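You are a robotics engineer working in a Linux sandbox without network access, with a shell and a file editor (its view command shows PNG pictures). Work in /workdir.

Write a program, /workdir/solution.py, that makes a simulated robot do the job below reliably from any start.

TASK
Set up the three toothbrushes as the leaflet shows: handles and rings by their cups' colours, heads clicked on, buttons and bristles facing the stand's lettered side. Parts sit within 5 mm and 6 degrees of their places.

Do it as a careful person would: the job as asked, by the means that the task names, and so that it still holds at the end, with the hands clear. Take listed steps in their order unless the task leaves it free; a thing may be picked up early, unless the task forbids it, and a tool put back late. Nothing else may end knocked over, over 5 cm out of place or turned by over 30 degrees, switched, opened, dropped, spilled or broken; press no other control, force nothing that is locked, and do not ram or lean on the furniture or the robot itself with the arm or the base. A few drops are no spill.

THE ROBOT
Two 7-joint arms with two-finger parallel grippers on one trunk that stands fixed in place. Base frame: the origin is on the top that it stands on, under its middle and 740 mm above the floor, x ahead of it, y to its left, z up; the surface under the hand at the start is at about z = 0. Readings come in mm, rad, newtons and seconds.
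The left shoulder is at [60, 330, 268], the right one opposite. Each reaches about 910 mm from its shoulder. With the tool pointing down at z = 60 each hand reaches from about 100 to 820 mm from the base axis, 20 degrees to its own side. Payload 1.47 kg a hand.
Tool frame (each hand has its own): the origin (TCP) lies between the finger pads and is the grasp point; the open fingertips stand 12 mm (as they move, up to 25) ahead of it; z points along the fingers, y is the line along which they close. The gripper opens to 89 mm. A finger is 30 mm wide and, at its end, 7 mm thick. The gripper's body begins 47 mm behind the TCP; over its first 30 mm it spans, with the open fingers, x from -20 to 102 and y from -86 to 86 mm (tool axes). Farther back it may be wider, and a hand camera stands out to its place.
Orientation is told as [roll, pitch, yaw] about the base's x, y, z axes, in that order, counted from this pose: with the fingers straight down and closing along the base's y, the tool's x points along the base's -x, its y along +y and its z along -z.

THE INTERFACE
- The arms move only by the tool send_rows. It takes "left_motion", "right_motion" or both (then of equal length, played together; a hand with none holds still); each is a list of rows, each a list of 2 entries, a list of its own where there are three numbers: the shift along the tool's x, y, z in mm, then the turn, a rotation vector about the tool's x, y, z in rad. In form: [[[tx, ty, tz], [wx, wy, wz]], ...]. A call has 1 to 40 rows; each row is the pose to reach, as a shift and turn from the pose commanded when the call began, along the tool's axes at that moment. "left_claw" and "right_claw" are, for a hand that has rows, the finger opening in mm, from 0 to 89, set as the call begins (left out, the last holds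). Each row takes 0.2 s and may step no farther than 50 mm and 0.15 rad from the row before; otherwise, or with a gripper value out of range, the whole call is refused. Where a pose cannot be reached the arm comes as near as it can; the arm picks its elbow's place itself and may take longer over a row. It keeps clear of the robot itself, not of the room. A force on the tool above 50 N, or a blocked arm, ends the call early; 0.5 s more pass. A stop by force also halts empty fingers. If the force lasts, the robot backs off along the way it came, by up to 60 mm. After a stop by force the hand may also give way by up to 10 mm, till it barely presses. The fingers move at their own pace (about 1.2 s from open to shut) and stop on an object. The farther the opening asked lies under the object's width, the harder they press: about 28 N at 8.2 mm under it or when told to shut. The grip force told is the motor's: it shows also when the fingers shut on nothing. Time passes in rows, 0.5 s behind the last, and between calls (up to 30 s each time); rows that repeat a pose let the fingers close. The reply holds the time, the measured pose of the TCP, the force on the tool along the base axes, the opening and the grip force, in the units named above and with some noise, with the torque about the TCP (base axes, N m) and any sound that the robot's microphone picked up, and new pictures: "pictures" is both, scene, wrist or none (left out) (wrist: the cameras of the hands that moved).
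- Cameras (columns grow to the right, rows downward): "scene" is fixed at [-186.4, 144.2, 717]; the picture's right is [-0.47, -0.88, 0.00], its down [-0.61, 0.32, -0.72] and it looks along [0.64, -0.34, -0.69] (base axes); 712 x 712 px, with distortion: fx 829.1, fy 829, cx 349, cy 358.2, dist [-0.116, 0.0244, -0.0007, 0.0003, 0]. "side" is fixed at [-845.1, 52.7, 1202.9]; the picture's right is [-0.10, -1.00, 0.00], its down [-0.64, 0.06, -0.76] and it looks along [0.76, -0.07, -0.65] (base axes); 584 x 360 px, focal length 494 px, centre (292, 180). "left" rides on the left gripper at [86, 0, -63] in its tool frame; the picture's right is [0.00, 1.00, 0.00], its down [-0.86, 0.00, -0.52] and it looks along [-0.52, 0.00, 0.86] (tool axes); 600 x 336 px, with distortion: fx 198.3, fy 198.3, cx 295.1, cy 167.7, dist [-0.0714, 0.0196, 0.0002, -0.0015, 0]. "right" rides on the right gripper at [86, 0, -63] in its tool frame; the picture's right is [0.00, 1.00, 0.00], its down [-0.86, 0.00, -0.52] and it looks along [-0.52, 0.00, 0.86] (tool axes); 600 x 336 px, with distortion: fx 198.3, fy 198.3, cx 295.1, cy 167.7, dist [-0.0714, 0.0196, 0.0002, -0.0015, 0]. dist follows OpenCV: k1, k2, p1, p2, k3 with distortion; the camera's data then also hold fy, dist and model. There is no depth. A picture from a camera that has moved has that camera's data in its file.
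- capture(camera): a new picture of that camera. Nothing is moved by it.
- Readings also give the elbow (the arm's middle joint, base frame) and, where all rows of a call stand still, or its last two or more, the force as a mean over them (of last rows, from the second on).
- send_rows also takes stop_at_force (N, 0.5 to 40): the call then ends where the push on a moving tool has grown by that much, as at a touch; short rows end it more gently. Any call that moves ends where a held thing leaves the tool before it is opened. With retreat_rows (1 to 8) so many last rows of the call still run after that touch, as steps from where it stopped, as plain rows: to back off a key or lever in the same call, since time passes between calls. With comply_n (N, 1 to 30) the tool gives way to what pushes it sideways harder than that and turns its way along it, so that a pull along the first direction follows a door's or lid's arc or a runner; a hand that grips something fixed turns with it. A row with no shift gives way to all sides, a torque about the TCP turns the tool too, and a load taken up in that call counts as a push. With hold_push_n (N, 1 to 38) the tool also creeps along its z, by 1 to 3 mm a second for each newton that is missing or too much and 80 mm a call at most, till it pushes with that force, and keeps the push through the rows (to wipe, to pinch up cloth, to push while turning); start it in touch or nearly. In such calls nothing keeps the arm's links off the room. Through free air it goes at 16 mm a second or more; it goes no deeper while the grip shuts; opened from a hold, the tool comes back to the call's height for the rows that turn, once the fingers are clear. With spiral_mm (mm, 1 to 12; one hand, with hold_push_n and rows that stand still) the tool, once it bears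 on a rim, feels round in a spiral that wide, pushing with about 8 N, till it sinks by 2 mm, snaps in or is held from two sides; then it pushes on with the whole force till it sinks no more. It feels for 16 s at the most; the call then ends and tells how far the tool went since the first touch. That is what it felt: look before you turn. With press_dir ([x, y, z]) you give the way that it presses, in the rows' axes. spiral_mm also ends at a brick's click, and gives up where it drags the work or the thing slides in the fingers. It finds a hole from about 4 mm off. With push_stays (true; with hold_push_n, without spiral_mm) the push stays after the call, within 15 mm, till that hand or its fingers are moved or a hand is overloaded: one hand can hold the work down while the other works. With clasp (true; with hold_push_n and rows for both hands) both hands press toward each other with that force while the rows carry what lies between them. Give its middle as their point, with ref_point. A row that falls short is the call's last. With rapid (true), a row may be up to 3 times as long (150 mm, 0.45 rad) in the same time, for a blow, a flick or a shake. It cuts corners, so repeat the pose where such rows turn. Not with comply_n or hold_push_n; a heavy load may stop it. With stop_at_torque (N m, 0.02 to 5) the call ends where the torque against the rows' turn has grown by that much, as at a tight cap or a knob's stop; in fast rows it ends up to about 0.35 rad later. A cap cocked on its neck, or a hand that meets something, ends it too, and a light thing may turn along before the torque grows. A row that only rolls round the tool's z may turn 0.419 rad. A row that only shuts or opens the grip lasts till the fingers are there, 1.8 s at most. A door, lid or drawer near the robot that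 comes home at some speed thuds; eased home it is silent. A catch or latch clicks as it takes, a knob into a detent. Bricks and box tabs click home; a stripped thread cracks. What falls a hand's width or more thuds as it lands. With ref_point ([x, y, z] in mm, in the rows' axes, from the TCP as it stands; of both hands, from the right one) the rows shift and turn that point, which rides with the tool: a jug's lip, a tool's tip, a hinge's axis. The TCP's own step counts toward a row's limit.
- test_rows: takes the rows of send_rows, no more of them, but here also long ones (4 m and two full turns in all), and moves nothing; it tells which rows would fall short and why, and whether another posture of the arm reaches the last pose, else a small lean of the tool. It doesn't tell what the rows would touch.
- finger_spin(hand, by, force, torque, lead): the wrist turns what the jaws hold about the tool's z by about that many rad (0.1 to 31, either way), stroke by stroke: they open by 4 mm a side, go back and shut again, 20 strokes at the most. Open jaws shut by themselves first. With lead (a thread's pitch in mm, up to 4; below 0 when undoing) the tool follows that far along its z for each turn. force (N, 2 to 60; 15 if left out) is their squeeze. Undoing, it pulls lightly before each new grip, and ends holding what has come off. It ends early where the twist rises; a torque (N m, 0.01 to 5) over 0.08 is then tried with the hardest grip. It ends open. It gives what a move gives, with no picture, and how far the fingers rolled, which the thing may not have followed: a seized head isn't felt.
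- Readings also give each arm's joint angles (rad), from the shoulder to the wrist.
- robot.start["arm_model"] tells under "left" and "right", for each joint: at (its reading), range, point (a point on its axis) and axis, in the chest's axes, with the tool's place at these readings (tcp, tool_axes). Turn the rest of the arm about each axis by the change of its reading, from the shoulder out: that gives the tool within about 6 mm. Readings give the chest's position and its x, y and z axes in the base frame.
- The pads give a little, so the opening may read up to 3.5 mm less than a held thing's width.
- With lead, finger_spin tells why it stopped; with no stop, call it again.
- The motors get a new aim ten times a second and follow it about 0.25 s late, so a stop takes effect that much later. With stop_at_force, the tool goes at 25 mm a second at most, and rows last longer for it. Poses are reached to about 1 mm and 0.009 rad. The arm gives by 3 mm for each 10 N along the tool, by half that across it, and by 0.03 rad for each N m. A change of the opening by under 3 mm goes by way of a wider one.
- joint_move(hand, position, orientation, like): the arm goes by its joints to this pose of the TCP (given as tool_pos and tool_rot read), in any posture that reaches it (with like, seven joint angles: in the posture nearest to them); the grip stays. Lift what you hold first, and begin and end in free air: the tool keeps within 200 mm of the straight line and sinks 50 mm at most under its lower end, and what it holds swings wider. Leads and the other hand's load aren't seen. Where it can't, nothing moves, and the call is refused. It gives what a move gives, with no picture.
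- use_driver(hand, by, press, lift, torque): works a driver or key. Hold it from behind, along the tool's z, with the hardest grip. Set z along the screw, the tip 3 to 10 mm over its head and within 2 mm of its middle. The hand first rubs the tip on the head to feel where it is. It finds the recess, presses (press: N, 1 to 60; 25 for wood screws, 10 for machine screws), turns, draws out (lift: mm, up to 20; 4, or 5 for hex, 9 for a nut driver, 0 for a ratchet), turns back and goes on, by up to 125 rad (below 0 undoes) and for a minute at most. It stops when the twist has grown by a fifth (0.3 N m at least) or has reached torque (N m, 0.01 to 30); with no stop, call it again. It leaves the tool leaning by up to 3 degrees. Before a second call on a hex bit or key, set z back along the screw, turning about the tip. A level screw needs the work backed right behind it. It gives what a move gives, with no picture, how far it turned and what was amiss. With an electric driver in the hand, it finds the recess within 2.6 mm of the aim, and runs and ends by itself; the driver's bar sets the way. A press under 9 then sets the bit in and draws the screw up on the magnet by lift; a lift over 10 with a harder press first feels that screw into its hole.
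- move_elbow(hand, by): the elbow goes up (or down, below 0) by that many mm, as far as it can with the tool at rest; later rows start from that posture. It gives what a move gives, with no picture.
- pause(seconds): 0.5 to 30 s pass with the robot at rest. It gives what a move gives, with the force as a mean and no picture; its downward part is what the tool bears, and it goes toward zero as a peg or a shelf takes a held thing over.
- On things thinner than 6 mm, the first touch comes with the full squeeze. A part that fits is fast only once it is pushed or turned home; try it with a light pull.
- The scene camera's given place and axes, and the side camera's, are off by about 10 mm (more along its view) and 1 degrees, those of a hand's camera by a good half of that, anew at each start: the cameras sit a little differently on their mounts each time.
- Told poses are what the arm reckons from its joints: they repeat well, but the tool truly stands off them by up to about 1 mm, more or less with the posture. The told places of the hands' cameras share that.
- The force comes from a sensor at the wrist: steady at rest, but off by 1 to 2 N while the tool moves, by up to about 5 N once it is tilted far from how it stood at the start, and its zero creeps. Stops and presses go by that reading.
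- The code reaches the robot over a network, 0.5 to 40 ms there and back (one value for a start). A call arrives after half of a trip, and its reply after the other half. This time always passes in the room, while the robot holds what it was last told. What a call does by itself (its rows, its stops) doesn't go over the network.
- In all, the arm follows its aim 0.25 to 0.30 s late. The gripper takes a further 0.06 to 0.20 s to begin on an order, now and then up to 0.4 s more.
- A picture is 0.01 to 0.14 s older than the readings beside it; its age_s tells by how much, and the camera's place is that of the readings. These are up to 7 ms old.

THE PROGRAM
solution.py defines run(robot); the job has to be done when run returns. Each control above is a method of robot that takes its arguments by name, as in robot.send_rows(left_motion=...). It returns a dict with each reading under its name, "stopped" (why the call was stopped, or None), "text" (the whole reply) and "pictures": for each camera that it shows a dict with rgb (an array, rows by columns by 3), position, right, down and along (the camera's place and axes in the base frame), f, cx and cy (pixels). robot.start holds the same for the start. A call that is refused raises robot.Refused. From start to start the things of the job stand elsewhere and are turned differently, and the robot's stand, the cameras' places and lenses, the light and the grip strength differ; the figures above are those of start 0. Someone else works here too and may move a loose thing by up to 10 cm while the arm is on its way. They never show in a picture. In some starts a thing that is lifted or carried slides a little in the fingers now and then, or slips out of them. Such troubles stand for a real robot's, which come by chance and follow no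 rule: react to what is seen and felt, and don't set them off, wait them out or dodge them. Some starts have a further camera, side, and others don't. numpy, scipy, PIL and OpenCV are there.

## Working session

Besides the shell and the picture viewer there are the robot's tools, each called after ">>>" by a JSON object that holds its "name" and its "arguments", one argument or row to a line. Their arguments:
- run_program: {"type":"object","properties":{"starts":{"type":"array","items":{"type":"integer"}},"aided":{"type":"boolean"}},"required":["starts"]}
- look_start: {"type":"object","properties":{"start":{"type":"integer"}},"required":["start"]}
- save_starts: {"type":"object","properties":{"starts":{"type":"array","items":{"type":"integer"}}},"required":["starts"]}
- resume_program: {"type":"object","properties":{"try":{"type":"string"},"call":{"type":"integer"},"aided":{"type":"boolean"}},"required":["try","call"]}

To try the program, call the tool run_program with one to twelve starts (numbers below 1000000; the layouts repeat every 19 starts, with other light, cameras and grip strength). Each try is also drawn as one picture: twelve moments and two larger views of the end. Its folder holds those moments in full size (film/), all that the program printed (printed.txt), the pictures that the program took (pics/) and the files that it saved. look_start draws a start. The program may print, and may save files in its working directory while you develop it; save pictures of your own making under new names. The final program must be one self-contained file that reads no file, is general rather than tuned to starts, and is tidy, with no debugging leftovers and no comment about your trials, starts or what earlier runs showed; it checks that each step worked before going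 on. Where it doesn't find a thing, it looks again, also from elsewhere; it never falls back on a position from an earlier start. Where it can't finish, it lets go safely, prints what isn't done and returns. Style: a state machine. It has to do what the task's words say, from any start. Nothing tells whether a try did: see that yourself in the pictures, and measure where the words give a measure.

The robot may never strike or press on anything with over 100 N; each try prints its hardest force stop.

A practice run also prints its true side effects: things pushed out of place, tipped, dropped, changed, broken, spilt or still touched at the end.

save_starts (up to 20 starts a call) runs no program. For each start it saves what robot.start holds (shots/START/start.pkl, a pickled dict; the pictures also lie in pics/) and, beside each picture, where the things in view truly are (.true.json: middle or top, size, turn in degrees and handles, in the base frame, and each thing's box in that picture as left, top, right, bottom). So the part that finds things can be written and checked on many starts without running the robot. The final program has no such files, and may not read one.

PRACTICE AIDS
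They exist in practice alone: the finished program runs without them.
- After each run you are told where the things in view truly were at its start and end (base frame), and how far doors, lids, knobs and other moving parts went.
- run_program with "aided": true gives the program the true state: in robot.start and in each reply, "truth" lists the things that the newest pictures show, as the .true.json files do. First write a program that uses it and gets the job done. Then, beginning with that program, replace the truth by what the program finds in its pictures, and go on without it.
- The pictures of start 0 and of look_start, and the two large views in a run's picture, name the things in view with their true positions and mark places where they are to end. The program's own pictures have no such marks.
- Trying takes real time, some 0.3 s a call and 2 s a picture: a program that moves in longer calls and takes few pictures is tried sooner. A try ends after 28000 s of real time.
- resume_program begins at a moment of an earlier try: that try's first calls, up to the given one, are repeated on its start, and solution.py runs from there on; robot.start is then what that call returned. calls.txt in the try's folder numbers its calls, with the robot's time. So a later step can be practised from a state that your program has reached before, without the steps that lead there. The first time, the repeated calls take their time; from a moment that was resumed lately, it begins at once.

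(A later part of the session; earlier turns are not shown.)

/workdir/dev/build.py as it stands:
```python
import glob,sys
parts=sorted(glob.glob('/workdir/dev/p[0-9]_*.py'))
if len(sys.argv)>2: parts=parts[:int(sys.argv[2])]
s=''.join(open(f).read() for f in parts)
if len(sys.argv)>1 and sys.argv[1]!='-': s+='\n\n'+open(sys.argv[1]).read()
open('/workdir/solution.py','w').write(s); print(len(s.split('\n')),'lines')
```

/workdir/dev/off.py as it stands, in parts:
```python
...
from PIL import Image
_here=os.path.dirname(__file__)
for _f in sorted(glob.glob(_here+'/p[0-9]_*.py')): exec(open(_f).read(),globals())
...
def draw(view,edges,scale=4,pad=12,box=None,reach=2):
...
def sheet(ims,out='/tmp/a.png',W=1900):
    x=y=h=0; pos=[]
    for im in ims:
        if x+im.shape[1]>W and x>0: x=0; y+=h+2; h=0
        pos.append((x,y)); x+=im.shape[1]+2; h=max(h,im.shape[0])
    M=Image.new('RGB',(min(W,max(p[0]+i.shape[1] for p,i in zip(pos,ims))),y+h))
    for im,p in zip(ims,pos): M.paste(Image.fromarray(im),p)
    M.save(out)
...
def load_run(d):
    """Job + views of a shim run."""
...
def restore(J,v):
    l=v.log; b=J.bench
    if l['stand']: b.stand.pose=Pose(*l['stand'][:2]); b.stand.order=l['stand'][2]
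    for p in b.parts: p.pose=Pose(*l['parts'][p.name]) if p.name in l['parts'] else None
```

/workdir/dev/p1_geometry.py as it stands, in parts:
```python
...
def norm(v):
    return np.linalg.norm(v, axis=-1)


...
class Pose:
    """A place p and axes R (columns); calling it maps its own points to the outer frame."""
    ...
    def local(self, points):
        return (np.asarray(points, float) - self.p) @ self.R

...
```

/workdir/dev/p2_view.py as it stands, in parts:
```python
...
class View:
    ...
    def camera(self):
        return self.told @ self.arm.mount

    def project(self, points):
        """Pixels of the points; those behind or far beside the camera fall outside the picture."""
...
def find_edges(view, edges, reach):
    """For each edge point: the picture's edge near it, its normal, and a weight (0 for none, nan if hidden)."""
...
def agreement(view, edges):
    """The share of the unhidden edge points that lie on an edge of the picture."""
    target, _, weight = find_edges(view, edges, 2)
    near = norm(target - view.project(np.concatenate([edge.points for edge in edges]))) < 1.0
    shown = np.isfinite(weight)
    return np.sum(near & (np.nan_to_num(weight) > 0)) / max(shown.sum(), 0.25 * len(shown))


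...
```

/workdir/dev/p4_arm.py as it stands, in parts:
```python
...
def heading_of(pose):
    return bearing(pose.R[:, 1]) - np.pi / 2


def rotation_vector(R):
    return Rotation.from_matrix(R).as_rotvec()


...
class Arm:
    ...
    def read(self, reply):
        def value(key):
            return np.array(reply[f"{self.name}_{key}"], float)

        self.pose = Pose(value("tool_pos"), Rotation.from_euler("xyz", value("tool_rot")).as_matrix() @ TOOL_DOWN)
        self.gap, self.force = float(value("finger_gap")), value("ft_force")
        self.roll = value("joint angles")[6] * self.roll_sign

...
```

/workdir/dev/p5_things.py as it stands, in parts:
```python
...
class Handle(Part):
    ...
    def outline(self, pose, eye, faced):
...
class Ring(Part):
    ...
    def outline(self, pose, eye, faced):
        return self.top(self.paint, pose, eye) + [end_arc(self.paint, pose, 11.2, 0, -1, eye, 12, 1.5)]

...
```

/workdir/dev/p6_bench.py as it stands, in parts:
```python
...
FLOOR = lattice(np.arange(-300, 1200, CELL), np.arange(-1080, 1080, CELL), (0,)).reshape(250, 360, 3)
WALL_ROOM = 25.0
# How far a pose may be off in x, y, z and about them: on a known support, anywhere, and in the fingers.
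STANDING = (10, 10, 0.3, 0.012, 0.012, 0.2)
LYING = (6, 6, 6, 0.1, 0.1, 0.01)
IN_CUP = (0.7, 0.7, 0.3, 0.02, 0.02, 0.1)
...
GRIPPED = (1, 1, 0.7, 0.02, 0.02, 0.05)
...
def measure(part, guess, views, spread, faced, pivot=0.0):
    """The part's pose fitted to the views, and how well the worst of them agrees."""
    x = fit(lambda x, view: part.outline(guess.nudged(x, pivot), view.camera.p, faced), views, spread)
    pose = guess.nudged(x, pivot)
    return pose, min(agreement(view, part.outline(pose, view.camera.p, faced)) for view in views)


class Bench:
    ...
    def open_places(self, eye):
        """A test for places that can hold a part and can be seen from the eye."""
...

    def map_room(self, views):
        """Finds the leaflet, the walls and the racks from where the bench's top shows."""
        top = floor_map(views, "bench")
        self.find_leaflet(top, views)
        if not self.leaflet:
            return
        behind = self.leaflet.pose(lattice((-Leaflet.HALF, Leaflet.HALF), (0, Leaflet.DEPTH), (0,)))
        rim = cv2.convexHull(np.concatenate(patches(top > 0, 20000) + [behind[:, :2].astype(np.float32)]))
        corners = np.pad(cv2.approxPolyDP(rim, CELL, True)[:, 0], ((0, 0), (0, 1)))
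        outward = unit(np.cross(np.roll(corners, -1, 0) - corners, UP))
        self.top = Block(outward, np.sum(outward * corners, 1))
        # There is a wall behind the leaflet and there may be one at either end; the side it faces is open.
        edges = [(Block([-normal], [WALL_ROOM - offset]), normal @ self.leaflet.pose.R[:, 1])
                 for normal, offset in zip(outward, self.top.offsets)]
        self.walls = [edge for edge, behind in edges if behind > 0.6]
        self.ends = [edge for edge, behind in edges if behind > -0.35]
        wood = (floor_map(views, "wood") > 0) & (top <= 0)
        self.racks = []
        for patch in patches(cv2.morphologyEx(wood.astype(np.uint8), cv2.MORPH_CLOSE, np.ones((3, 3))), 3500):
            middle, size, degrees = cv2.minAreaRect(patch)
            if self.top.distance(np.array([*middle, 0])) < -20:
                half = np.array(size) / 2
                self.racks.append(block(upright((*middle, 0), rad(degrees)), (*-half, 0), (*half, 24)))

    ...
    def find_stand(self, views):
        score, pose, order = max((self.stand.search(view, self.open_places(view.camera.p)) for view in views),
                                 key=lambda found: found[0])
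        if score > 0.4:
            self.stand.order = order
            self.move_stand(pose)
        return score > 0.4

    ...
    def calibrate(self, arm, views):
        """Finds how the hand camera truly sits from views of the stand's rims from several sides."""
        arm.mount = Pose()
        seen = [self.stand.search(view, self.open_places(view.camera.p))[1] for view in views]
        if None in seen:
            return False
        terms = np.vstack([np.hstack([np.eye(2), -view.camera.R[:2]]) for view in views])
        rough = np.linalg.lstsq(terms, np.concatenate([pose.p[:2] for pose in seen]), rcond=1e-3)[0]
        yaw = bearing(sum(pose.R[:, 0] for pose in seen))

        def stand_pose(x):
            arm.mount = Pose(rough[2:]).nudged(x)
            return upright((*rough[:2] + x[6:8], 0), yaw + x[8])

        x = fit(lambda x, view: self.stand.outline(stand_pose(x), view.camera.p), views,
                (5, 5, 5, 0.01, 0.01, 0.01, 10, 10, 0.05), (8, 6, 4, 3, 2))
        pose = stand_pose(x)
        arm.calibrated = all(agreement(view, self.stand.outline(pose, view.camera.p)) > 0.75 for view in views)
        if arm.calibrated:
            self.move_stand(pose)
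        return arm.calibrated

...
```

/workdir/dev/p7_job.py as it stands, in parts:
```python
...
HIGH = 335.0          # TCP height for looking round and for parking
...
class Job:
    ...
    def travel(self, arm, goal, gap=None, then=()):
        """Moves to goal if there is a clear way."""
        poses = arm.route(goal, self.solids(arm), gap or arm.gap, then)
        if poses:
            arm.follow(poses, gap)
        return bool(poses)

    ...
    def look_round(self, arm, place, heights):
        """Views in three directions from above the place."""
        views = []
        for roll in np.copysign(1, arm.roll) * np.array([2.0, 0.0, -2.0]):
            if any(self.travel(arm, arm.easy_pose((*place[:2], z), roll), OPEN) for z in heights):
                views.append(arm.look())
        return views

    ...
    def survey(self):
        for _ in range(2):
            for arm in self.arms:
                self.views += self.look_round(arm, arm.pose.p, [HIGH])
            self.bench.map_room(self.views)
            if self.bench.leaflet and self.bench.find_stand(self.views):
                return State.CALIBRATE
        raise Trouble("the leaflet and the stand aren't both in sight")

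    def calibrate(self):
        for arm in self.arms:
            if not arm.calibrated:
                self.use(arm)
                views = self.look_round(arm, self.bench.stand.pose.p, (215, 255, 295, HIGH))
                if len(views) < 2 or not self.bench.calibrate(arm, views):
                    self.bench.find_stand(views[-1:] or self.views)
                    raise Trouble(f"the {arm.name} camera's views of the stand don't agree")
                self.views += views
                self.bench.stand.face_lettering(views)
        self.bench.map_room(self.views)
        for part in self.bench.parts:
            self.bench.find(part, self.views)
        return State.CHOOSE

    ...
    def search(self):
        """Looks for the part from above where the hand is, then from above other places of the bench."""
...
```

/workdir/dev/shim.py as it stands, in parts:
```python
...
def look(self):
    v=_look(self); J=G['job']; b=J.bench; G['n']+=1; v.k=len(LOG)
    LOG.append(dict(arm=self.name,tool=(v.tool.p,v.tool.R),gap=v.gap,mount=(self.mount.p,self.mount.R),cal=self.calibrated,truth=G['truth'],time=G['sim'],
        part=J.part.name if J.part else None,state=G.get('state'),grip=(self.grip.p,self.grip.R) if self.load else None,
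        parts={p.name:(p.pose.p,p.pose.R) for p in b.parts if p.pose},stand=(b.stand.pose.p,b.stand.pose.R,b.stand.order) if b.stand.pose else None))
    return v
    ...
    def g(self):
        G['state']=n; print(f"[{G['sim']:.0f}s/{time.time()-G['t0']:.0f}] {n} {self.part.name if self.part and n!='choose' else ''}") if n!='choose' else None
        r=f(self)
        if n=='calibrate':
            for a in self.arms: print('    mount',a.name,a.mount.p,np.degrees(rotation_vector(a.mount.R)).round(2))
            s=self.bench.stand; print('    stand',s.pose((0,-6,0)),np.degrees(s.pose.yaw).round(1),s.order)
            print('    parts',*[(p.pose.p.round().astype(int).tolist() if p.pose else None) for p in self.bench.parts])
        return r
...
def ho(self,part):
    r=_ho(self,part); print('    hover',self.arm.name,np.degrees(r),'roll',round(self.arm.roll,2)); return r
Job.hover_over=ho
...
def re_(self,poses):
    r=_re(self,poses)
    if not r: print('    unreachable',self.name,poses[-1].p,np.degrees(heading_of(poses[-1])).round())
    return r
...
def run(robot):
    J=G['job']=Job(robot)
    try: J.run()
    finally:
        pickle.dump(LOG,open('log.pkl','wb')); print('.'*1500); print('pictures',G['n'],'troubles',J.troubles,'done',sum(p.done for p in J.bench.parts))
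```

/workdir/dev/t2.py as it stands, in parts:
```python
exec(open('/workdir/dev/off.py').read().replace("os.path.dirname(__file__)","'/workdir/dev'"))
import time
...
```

>>> {"name": "run_program", "arguments": {
  "starts": [0],
  "aided": true
}}

```text
start 0: the program ran to its end; ended at 479 s after 312 calls; force stops 0; side effects: none; picture: runs/016_start0/film.png
truly, at the start (base frame, mm): charging stand middle [430.0, -117.0, 17.0], turned -99.0 degrees; pink toothbrush handle middle [269.0, 78.0, 88.0], turned -15.0 degrees; pink ring middle [511.0, -245.0, 4.0], turned -56.0 degrees; yellow toothbrush handle middle [318.0, 28.0, 88.0], turned -70.0 degrees; yellow ring middle [228.0, -176.0, 4.0], turned -40.0 degrees; teal toothbrush handle middle [219.0, 127.0, 88.0], turned -35.0 degrees; teal ring middle [257.0, -235.0, 4.0], turned -79.0 degrees; brush head middle [592.0, -248.0, 52.0], turned -65.0 degrees; brush head middle [636.0, -291.0, 52.0], turned -30.0 degrees; brush head middle [678.0, -334.0, 52.0], turned -10.0 degrees; leaflet middle [642.0, 26.0, 133.0], turned -45.0 degrees
truly, at the end (base frame, mm): charging stand middle [430.0, -117.0, 17.0], turned -99.0 degrees; pink toothbrush handle middle [448.0, -43.0, 91.0], turned -100.0 degrees; pink ring middle [448.0, -43.0, 150.0], turned 162.0 degrees; yellow toothbrush handle middle [435.0, -118.0, 91.0], turned -98.0 degrees; yellow ring middle [435.0, -118.0, 150.0], turned -22.0 degrees; teal toothbrush handle middle [424.0, -194.0, 91.0], turned -100.0 degrees; teal ring middle [424.0, -194.0, 150.0], turned 51.0 degrees; brush head middle [434.0, -118.0, 194.0], turned -99.0 degrees; brush head middle [422.0, -194.0, 194.0], turned -97.0 degrees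; brush head middle [447.0, -43.0, 194.0], turned -98.0 degrees
5 0. ] err [ 0.5  0.3 -0.5] yaw 0.9 tilt 0.2/0
    #54 head for the tea STANDING+ a=0.97 d=[0.  0.1 0. ] err [ 0.6  0.4 -0.5] yaw 0.3 tilt 0.3/0
[453s/542] place head for the teal handle
    #55 head for the tea GRIPPED+ a=0.95 d=[-0.7 -0.  -0.2] err [ 0.6 -0.6  0.5] yaw -0.9 tilt 0.5/0
    #55 teal handle IN_CUP+ a=0.59 d=[-0.  -0.1  0. ] err [ 0.3  0.4 -0.1] yaw 1.3 tilt 0.7/0
      ! 468.7 heard: snap
    push True [3.  0.9 1.3] F [-1.3  0.4 16.8] gap 11.2
[472s/568] inspect head for the teal handle
    #56 teal handle IN_CUP+ a=0.50 d=[-0.1 -0.  -0. ] err [ 0.2  0.6 -0.1] yaw 0.5 tilt 1.1/0
   handle 0.5 0.5 -1.2
    #56 head for the tea ON_SHAFT+ a=0.99 d=[1.1 0.  0.7] err [1.  0.3 0. ] yaw -0.3 tilt 0.3/0
   head 0.99 1.0
[474s/571] finish head for the teal handle
    unreachable right [ 117.5 -655.1  335. ] -15.0
    unreachable right [ 117.5 -655.1  335. ] -15.0
    unreachable right [ 117.5 -655.1  335. ] -15.0
The three toothbrushes are set up.
.......................................................................................................................................................................................................................................................................................................................................................................................................................................................................................................................................................................................................................................................................................................................................................................................................................................................................................................................................................................................................................................................................................................................................................................................................................................................................................................................................................................................................................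.....................................................................................................................................
pictures 57 troubles 4 done 9
```

```bash
cd /workdir; grep -v '^\.\.\.\.' runs/016_start0/printed.txt | cut -c1-150
```

```text
[0s/0] survey 
[25s/35] calibrate 
calibrate: the left camera's views of the stand don't agree
[47s/61] recover 
[50s/64] calibrate 
calibrate: the left camera's views of the stand don't agree
[61s/79] recover 
[64s/83] calibrate 
calibrate: the left camera's views of the stand don't agree
[75s/98] recover 
[78s/101] calibrate 
    mount left [ 3.4 -7.5 -4.8] [ 0.2 -0.1 -0.1]
    mount right [ 7.2 -0.7  1.1] [-0.1  0.1  0.1]
    stand [ 430.3 -116.7    0. ] -98.7 ('pink', 'yellow', 'teal')
    parts [316, 33, 5] [269, 79, 5] [213, 130, 5] [228, -177, 0] [511, -244, 0] [256, -235, 0] [593, -249, 12] [674, -332, 12] [632, -286, 12]
[109s/147] pick yellow handle
    hover right [0. 0.] roll -2.53
    #21 yellow handle STANDING a=0.88 d=[ 1.8 -4.3  0.1] err [0.1 0.3 0.1] yaw -14.1 tilt 0.1/0
    #21 yellow handle STANDING+ a=0.81 d=[-0.3 -0.1  0.1] err [-0.1  0.3  0.1] yaw -2.1 tilt 0.3/0
    hover right [-20.   0.] roll -2.44
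    #22 yellow handle STANDING a=0.92 d=[-0.6  0.   0. ] err [-0.5  0.3  0.2] yaw -2.1 tilt 0.4/0
    #22 yellow handle STANDING+ a=0.85 d=[0.  0.2 0. ] err [-0.4  0.4  0.2] yaw -0.9 tilt 0.4/0
[130s/170] place yellow handle
    #23 yellow handle GRIPPED+ a=0.71 d=[1.4 0.9 0.5] err [-0.8  0.  -0.1] yaw -0.7 tilt 1.0/1
    push True [0.4 0.3 0.6] F [ 0.5 -0.3  0.8] gap 23.5
[140s/183] inspect yellow handle
    #24 yellow handle IN_CUP+ a=0.78 d=[0.1 0.2 0. ] err [0.8 0.  0. ] yaw -1.2 tilt 0.4/0
   handle 0.78 1.0 -0.5
[142s/187] pick pink handle
    hover right [-40.   0.] roll -2.02
    #25 pink handle STANDING a=0.87 d=[-0.3 -0.4  0.1] err [-0.4  0.2  0.1] yaw -58.6 tilt 0.3/0
    hover right [0. 0.] roll 1.95
    #26 pink handle STANDING a=0.81 d=[ 0.5 -0.9  0.1] err [0.1 0.1 0.1] yaw 16.5 tilt 0.4/0
    #26 pink handle STANDING+ a=0.84 d=[-0.2 -0.4  0.1] err [ 0.  -0.   0.2] yaw -0.5 tilt 0.6/0
    hover left [40.  0.] roll 0.26
    #27 pink handle STANDING a=0.65 d=[ 0.2 -0.9  0.1] err [-0.3 -0.9  0.2] yaw -0.5 tilt 0.5/0
    #27 pink handle STANDING+ a=0.68 d=[0.3 0.2 0. ] err [-0.2 -0.7  0.3] yaw 1.6 tilt 0.6/0
[172s/212] place pink handle
    #28 pink handle GRIPPED+ a=0.66 d=[-0.1 -0.2 -0.4] err [-0.6 -0.5  0.1] yaw 1.0 tilt 0.4/0
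    push True [-0.   0.  -0.2] F [0.1 0.2 0.7] gap 25.5
[182s/225] inspect pink handle
    #29 pink handle IN_CUP+ a=0.68 d=[ 0. -0.  0.] err [-0.2 -0.4  0. ] yaw 1.1 tilt 0.2/0
   handle 0.68 1.0 0.0
[185s/228] pick teal handle
    hover left [20. 24.] roll 0.99
    #30 teal handle STANDING a=0.98 d=[ 6.  -1.8 -0.1] err [-0.   0.4 -0.1] yaw -23.6 tilt 0.3/0
    #30 teal handle STANDING+ a=0.93 d=[ 0.1  0.3 -0.1] err [ 0.   0.6 -0.1] yaw 0.2 tilt 0.4/0
    unreachable right [219.  127.2 134.9] 15.0
    hover left [20. 24.] roll 0.7
    #31 teal handle STANDING a=0.98 d=[-0.5  0.2 -0.1] err [-0.3  0.4 -0.2] yaw 0.2 tilt 0.7/0
    #31 teal handle STANDING+ a=0.90 d=[-0.2  0.1 -0. ] err [-0.3  0.5 -0.3] yaw 2.4 tilt 0.8/0
[204s/251] place teal handle
    #32 teal handle GRIPPED+ a=0.77 d=[-0.  -0.3 -0.5] err [ 0.3  0.1 -1. ] yaw 1.6 tilt 0.7/1
    push True [ 0.1 -0.3 -0.8] F [-0.3  1.   0.3] gap 25.5
[215s/265] inspect teal handle
    #33 teal handle IN_CUP+ a=0.84 d=[-0.1  0.1 -0.1] err [-1.1  0.  -0.1] yaw 1.5 tilt 0.6/0
   handle 0.84 1.0 0.3
[217s/269] pick yellow ring
    hover left [20.  0.] roll 1.99
    #34 yellow ring STANDING a=1.00 d=[ 0.3  0.4 -0. ] err [ 0.5 -0.6 -0. ] tilt 0.1/0
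pick (yellow ring): the fingers didn't close on it
[228s/279] recover yellow ring
[232s/283] pick yellow ring
    hover left [20.  0.] roll 2.01
    #35 yellow ring STANDING a=0.00 d=[0. 0. 0.] err [ -2.5 -70.6  -0. ] tilt 0.0/0
    #35 yellow ring STANDING a=0.97 d=[ 4.4  1.6 -0. ] err [-0.3  0.5 -0. ] tilt 0.1/0
    hover left [20.  0.] roll 2.11
    #36 yellow ring STANDING a=1.00 d=[ 0.4 -0.7 -0. ] err [ 0.1 -0.2 -0. ] tilt 0.1/0
[245s/298] place yellow ring
    #37 yellow ring GRIPPED a=0.82 d=[-1.  -0.6 -0.5] err [-0.3 -0.4 -0.2] tilt 0.3/0
    #37 yellow handle IN_CUP+ a=0.90 d=[-0.1  0.2  0. ] err [-0.1 -0.5  0.1] yaw -0.6 tilt 0.5/0
    push True [-0.2 -0.3 -0.5] F [0.  0.  0.6] gap 22.4
[256s/311] inspect yellow ring
    #38 yellow handle IN_CUP+ a=0.84 d=[-0.1  0.   0. ] err [-0.2 -0.5  0.1] yaw -0.2 tilt 0.7/0
   handle 0.84 1.0 0.6
[258s/315] pick pink ring
    hover right [160.   0.] roll 1.08
    #39 pink ring STANDING a=0.83 d=[-0.2  1.1  0. ] err [0.2 2.  0. ] tilt 0.1/0
[278s/334] place pink ring
    #40 pink ring GRIPPED a=0.82 d=[-0.3  0.3 -0.4] err [-0.6  0.4 -0.1] tilt 0.4/0
    #40 pink handle IN_CUP+ a=0.69 d=[0.  0.2 0. ] err [-0.1  0.4  0.1] yaw -0.8 tilt 0.3/0
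    push True [ 0.2  0.6 -0.5] F [0.2 0.4 0.8] gap 22.4
[293s/354] inspect pink ring
    #41 pink handle IN_CUP+ a=0.68 d=[-0.   0.2  0. ] err [0.1 0.6 0.1] yaw -0.5 tilt 0.3/0
   handle 0.68 0.83 -1.8
[296s/356] pick teal ring
    unreachable left [ 256.2 -235.1   26.1] -23.0
    unreachable left [ 256.2 -235.1   26.1] -23.0
    unreachable left [ 256.2 -235.1   26.1] -23.0
    unreachable left [ 256.2 -235.1   26.1] -3.0
    unreachable left [ 256.2 -235.1   26.1] -3.0
    unreachable left [ 256.2 -235.1   26.1] -3.0
    unreachable left [ 256.2 -235.1   26.1] 37.0
    unreachable left [ 256.2 -235.1   26.1] 37.0
    unreachable left [ 256.2 -235.1   26.1] 37.0
    unreachable left [ 256.2 -235.1   26.1] 17.0
    unreachable left [ 256.2 -235.1   26.1] 17.0
    unreachable left [ 256.2 -235.1   26.1] 17.0
    unreachable left [ 256.2 -235.1   26.1] -263.0
    unreachable left [ 256.2 -235.1   26.1] -263.0
    unreachable left [ 256.2 -235.1   26.1] -263.0
    unreachable left [ 256.2 -235.1   26.1] -243.0
    unreachable left [ 256.2 -235.1   26.1] -243.0
    unreachable left [ 256.2 -235.1   26.1] -243.0
    unreachable left [ 256.2 -235.1   26.1] 77.0
    unreachable left [ 256.2 -235.1   26.1] 77.0
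    unreachable left [ 256.2 -235.1   26.1] 77.0
    unreachable left [ 256.2 -235.1   26.1] 57.0
    unreachable left [ 256.2 -235.1   26.1] 57.0
    unreachable left [ 256.2 -235.1   26.1] 57.0
    unreachable left [ 256.2 -235.1   26.1] -223.0
    unreachable left [ 256.2 -235.1   26.1] -223.0
    unreachable left [ 256.2 -235.1   26.1] -223.0
    unreachable left [ 256.2 -235.1   26.1] -143.0
    unreachable left [ 256.2 -235.1   26.1] -143.0
    unreachable left [ 256.2 -235.1   26.1] -143.0
    unreachable left [ 256.2 -235.1   26.1] -183.0
    unreachable left [ 256.2 -235.1   26.1] -183.0
    unreachable left [ 256.2 -235.1   26.1] -183.0
    unreachable left [ 256.2 -235.1   26.1] -123.0
    unreachable left [ 256.2 -235.1   26.1] -123.0
    unreachable left [ 256.2 -235.1   26.1] -123.0
    hover right [260.  24.] roll -0.59
    #42 teal ring STANDING a=0.87 d=[ 0.5  0.8 -0. ] err [-0.3  0.7 -0. ] tilt 0.0/0
[327s/406] place teal ring
    #43 teal ring GRIPPED a=0.29 d=[0.5 0.5 0.2] err [ 0.4  0.6 -0.1] tilt 0.5/0
    #43 teal ring SLIPPED a=0.64 d=[ 0.8 -1.5 -0.3] err [ 1.2 -1.5 -0.7] tilt 6.3/0
    #43 teal handle IN_CUP+ a=0.74 d=[-0.  -0.1 -0. ] err [-0.6  0.  -0.1] yaw 1.8 tilt 0.5/0
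    push True [0.5 0.2 0.3] F [ 0.6  0.8 -0.1] gap 22.4
[340s/420] inspect teal ring
    #44 teal handle IN_CUP+ a=0.70 d=[-0.1 -0.1 -0. ] err [-1.   0.3 -0.1] yaw 1.9 tilt 0.6/0
   handle 0.7 0.89 0.2
[342s/423] pick head for the yellow handle
    hover right [0. 0.] roll -2.52
    #45 head for the yel STANDING a=1.00 d=[ 1.1  1.6 -0. ] err [ 0.7  1.4 -0.5] yaw -47.8 tilt 0.1/0
    #45 head for the yel STANDING+ a=1.00 d=[0. 0. 0.] err [ 0.7  0.2 -0.5] yaw 1.3 tilt 0.2/0
    hover right [ 0. 24.] roll 2.36
    #46 head for the yel STANDING a=1.00 d=[ 0.3  0.  -0. ] err [ 1.   0.  -0.5] yaw 1.3 tilt 0.3/0
    #46 head for the yel STANDING+ a=1.00 d=[0.1 0.  0. ] err [ 1.3  0.2 -0.5] yaw 0.8 tilt 0.2/0
[365s/440] place head for the yellow handle
    #47 head for the yel GRIPPED+ a=0.66 d=[-0.7 -0.4 -0. ] err [-0.3 -0.   0.2] yaw 0.7 tilt 0.0/0
    #47 yellow handle IN_CUP+ a=0.91 d=[ 0. -0.  0.] err [-0.3 -0.1  0.1] yaw -0.2 tilt 0.5/0
      ! 381.8 heard: snap
    push True [1.2 1.7 0.6] F [-0.6  0.  13.8] gap 11.2
[384s/471] inspect head for the yellow handle
    #48 yellow handle IN_CUP+ a=0.73 d=[-0.  0.  0.] err [-0.3  0.2  0.2] yaw -0.5 tilt 0.7/0
   handle 0.73 0.56 -0.1
    #48 head for the yel ON_SHAFT+ a=0.94 d=[0.5 0.  0.7] err [-0.7  0.3  0.4] yaw 0.9 tilt 0.3/0
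   head 0.94 0.3
[387s/474] pick head for the pink handle
    hover right [0. 0.] roll -2.86
    #49 head for the pin STANDING a=1.00 d=[ 4.7 -0.4  0. ] err [-0.2  2.7 -0.5] yaw -106.2 tilt 0.1/0
    #49 head for the pin STANDING+ a=1.00 d=[0. 0. 0.] err [ 0.9  0.6 -0.5] yaw -0.8 tilt 0.1/0
    hover right [ 0. 12.] roll 1.18
    #50 head for the pin STANDING a=1.00 d=[0.6 0.2 0. ] err [ 1.6  0.9 -0.5] yaw -0.8 tilt 0.1/0
    #50 head for the pin STANDING+ a=1.00 d=[-0.   0.1  0. ] err [ 1.7  1.1 -0.4] yaw 1.2 tilt 0.3/0
[408s/496] place head for the pink handle
    #51 head for the pin GRIPPED+ a=0.82 d=[-0.4  0.3  0.2] err [ 0.3 -0.4  1. ] yaw -0.3 tilt 0.8/1
    #51 pink handle IN_CUP+ a=0.77 d=[0.1 0.3 0. ] err [0.  0.7 0.1] yaw -0.1 tilt 0.2/0
      ! 424.0 heard: snap
    push True [1.5 2.  0.8] F [-0.5 -0.6 14.3] gap 11.2
[427s/521] inspect head for the pink handle
    #52 pink handle IN_CUP+ a=0.58 d=[ 0. -0.  0.] err [-0.2  0.8  0.2] yaw -0.1 tilt 0.1/0
   handle 0.58 0.44 -1.4
    #52 head for the pin ON_SHAFT+ a=0.87 d=[ 0.6 -0.3  0.5] err [ 0.1 -0.5  0.1] yaw -0.2 tilt 0.3/0
   head 0.87 0.4
[429s/523] pick head for the teal handle
    hover right [0. 0.] roll -2.92
    #53 head for the tea STANDING a=1.00 d=[ 4.4 -3.3  0. ] err [-0.7  1.7 -0.5] yaw -84.4 tilt 0.1/0
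    #53 head for the tea STANDING+ a=1.00 d=[0. 0. 0.] err [-0.1 -0.2 -0.5] yaw 0.9 tilt 0.2/0
    hover right [0. 0.] roll 1.54
    #54 head for the tea STANDING a=0.94 d=[0.5 0.5 0. ] err [ 0.5  0.3 -0.5] yaw 0.9 tilt 0.2/0
    #54 head for the tea STANDING+ a=0.97 d=[0.  0.1 0. ] err [ 0.6  0.4 -0.5] yaw 0.3 tilt 0.3/0
[453s/542] place head for the teal handle
    #55 head for the tea GRIPPED+ a=0.95 d=[-0.7 -0.  -0.2] err [ 0.6 -0.6  0.5] yaw -0.9 tilt 0.5/0
    #55 teal handle IN_CUP+ a=0.59 d=[-0.  -0.1  0. ] err [ 0.3  0.4 -0.1] yaw 1.3 tilt 0.7/0
      ! 468.7 heard: snap
    push True [3.  0.9 1.3] F [-1.3  0.4 16.8] gap 11.2
[472s/568] inspect head for the teal handle
    #56 teal handle IN_CUP+ a=0.50 d=[-0.1 -0.  -0. ] err [ 0.2  0.6 -0.1] yaw 0.5 tilt 1.1/0
   handle 0.5 0.5 -1.2
    #56 head for the tea ON_SHAFT+ a=0.99 d=[1.1 0.  0.7] err [1.  0.3 0. ] yaw -0.3 tilt 0.3/0
   head 0.99 1.0
[474s/571] finish head for the teal handle
    unreachable right [ 117.5 -655.1  335. ] -15.0
    unreachable right [ 117.5 -655.1  335. ] -15.0
    unreachable right [ 117.5 -655.1  335. ] -15.0
The three toothbrushes are set up.
pictures 57 troubles 4 done 9
```

```bash
cd /workdir; cat > dev/t3.py <<'EOF'
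exec(open('/workdir/dev/off.py').read().replace("os.path.dirname(__file__)","'/workdir/dev'"))
J,V=load_run('runs/016_start0'); b=J.bench
for a in J.arms: a.mount=Pose(); a.calibrated=False
b.map_room(V[:6]); b.find_stand(V[:6]); print(b.stand.pose.p,np.degrees(b.stand.pose.yaw),b.stand.order)
ims=[]
for k in (6,9,12,15):
    vs=V[k:k+3]; a=vs[0].arm; a.calibrated=False; a.mount=Pose()
    print([ (round(s[0],2),s[1].p.round(1).tolist(),np.degrees(s[1].yaw).round()) for s in (b.stand.search(v,b.open_places(v.camera.p)) for v in vs)])
    keep=b.stand.pose
    _ag=agreement; E=[]
    def agreement(v,e): E.append((v,e)); r=_ag(v,e); print('   ag',round(r,2)); return 1
    ok=b.calibrate(a,vs); agreement=_ag; b.stand.pose=keep
    print(ok,a.mount.p,np.degrees(rotation_vector(a.mount.R)))
    if k in (6,15): ims+=[draw(v,e,3) for v,e in E]
sheet(ims)
EOF
python3 dev/t3.py | sed 's/np.float..//g'
```

```text
[ 439.87 -110.48    0.  ] 82.0 ('teal', 'yellow', 'pink')
[((0.89), [430.2, -121.4, 0.0], (82.0)), ((0.9), [435.0, -112.2, 0.0], (80.0)), ((0.85), [441.1, -118.5, 0.0], (82.0))]
   ag 0.06
   ag 0.09
   ag 0.05
True [   2.38  113.32 -206.97] [ 0.55 -0.16 -0.01]
[((0.89), [441.5, -119.4, 0.0], (82.0)), ((0.83), [435.9, -113.0, 0.0], (80.0)), ((0.95), [430.5, -122.8, 0.0], (80.0))]
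   ag 0.0
   ag 0.0
   ag 0.0
True [   3.44 -149.05  236.59] [0. 0. 0.]
[((0.94), [431.2, -122.6, 0.0], (80.0)), ((0.91), [434.4, -112.8, 0.0], (80.0)), ((0.9), [441.9, -120.3, 0.0], (82.0))]
   ag 0.02
   ag 0.06
   ag 0.06
True [  4.19 -77.33 124.71] [-0.03  0.14  0.02]
[((0.94), [442.2, -120.4, 0.0], (82.0)), ((0.85), [435.0, -112.7, 0.0], (80.0)), ((0.93), [431.7, -122.2, 0.0], (80.0))]
   ag 0.91
   ag 0.84
   ag 0.95
True [ 3.35 -7.48 -4.82] [ 0.2  -0.12 -0.07]
```

View /tmp/a.png

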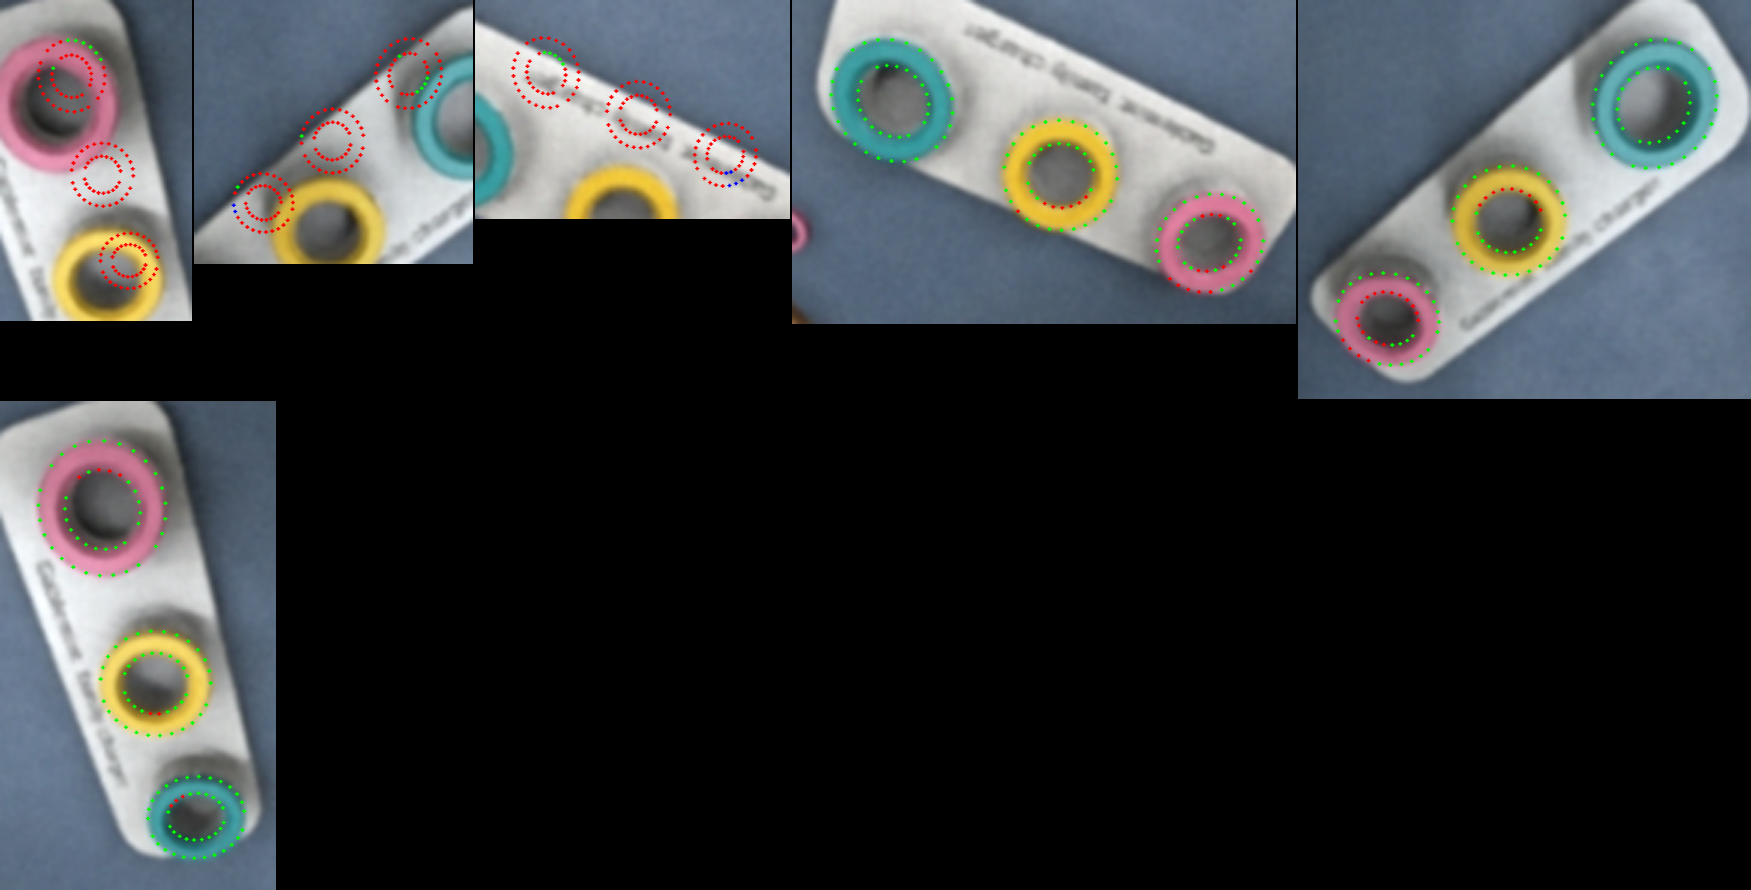

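```bash
cd /workdir; sed -i 's/rcond=1e-3/rcond=0.05/' dev/p6_bench.py; cat >> dev/off.py <<'EOF'
def part_named(J,n): return [p for p in J.bench.parts if p.name==n][0]
def setview(v): v.arm.mount=Pose(*v.log['mount']); v.arm.calibrated=v.log['cal']; return v
EOF
cat > dev/t4.py <<'EOF'
exec(open('/workdir/dev/off.py').read().replace("os.path.dirname(__file__)","'/workdir/dev'"))
J,V=load_run('runs/016_start0'); b=J.bench; ims=[]
for k in (37,43,47):
    v=setview(V[k]); p=part_named(J,v.log['part']); g=v.tool@Pose(*v.log['grip'])
    q,a=measure(p,g,[v],GRIPPED,k>44,g.local(v.tool.p)[2]); print(a)
    ims.append(draw(v,p.outline(q,v.camera.p,k>44),5,pad=25))
for k,ringed in ((33,0),(38,1),(44,1),(41,1),(52,1),(56,1)):
    v=setview(V[k]); restore(J,v); h=b.handles[part_named(J,v.log['part']).colour]; h.ringed=ringed
    q,a=measure(h,h.pose,[v],IN_CUP,True); print(a)
    ims.append(draw(v,h.outline(q,v.camera.p,True),6,pad=14))
sheet(ims,W=1500)
EOF
python3 dev/t4.py
```

```text
0.8181818181818182
0.2916666666666667
0.6551724137931034
0.8382352941176471
0.8648648648648649
0.7027027027027027
0.6891891891891891
0.527027027027027
0.527027027027027
```

View /tmp/a.png

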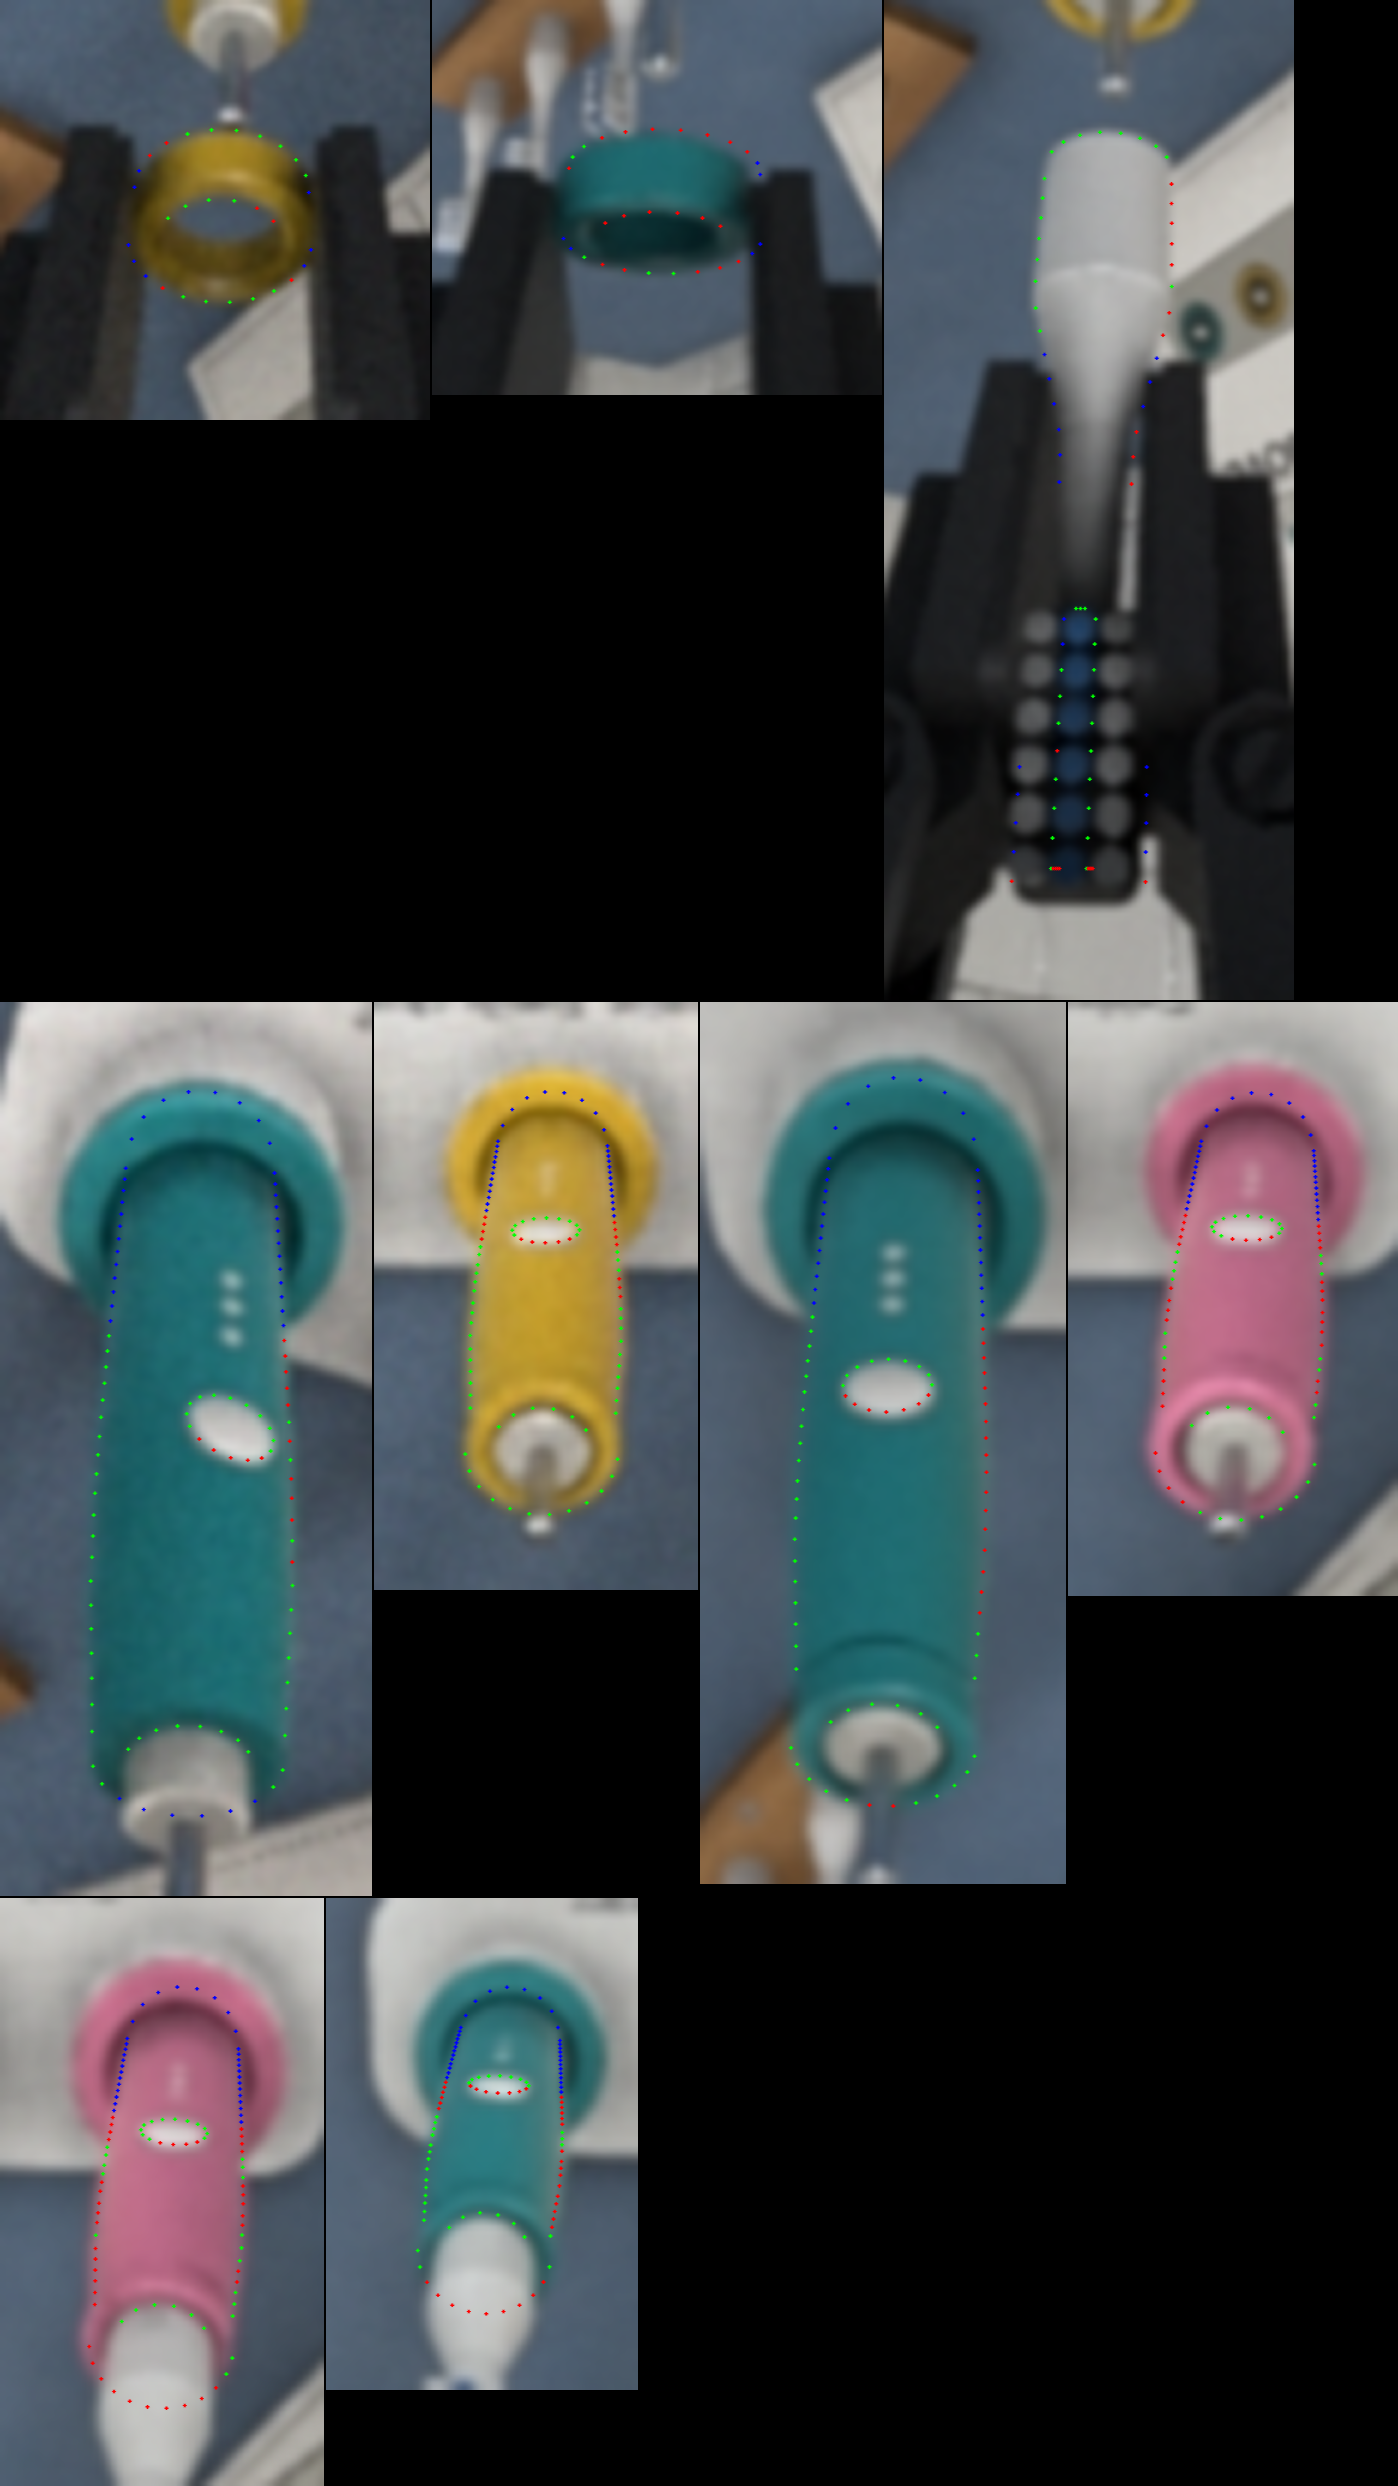

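```bash
cd /workdir; python3 - <<'EOF'
p='dev/p2_view.py'; s=open(p).read()
s=s.replace('''    target, _, weight = find_edges(view, edges, 2)
    near = norm(target - view.project(np.concatenate([edge.points for edge in edges]))) < 1.0''','''    target, _, weight = find_edges(view, edges, 2.5)
    near = norm(target - view.project(np.concatenate([edge.points for edge in edges]))) < 1.6''')
open(p,'w').write(s)
p='dev/p6_bench.py'; s=open(p).read()
s=s.replace('def map_room(self, views):','def map_room(self, views, rack_height):').replace('(*half, 24)))','(*half, rack_height)))')
s=s.replace('WALL_ROOM = 25.0\n','WALL_ROOM = 25.0\nBARE_RACK, FULL_RACK = 24.0, 190.0\n')
open(p,'w').write(s)
p='dev/p7_job.py'; s=open(p).read()
s=s.replace('''            self.bench.map_room(self.views)
            if self.bench.leaflet''','''            self.bench.map_room(self.views, FULL_RACK)
            if self.bench.leaflet''').replace("        self.bench.map_room(self.views)\n","        self.bench.map_room(self.views, BARE_RACK)\n")
s=s.replace('''                views = self.look_round(arm, self.bench.stand.pose.p, (215, 255, 295, HIGH))
''','''                views = self.look_round(arm, self.bench.stand.pose.p, (140, 180, 220, 260, 300))
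                if self.travel(arm, Pose((*arm.pose.p[:2], 300), arm.command.R)):
                    views.append(arm.look())
''').replace("if len(views) < 2 or","if len(views) < 3 or")
open(p,'w').write(s)
s=open('dev/shim.py').read()
s=s.replace("    if not r: print('    unreachable',self.name,poses[-1].p,np.degrees(heading_of(poses[-1])).round())","    if not r: G['un']=G.get('un',0)+1")
s=s.replace("'roll',round(self.arm.roll,2)); return r","'roll',round(self.arm.roll,2),'unreachable',G.pop('un',0)); return r")
s=s.replace("print('.'*1500)","print('.'*1600)")
open('dev/shim.py','w').write(s)
EOF
cat > dev/sum.sh <<'EOF'
#!/bin/bash
# troubles, grasps and low agreements of runs
for d in "$@"; do echo "== $d"; grep -v '^\.\.\.\.' $d/printed.txt | grep -E '^[a-z]+( \(.*\))?:|^Not done|^The three|^pictures|a=0\.[0-5]|push False|mount|! .*(stopped|reach|thud)|Error|Traceback' | cut -c1-170 | uniq; done
EOF
chmod +x dev/sum.sh; python3 dev/build.py dev/shim.py
```

```text
1516 lines
```

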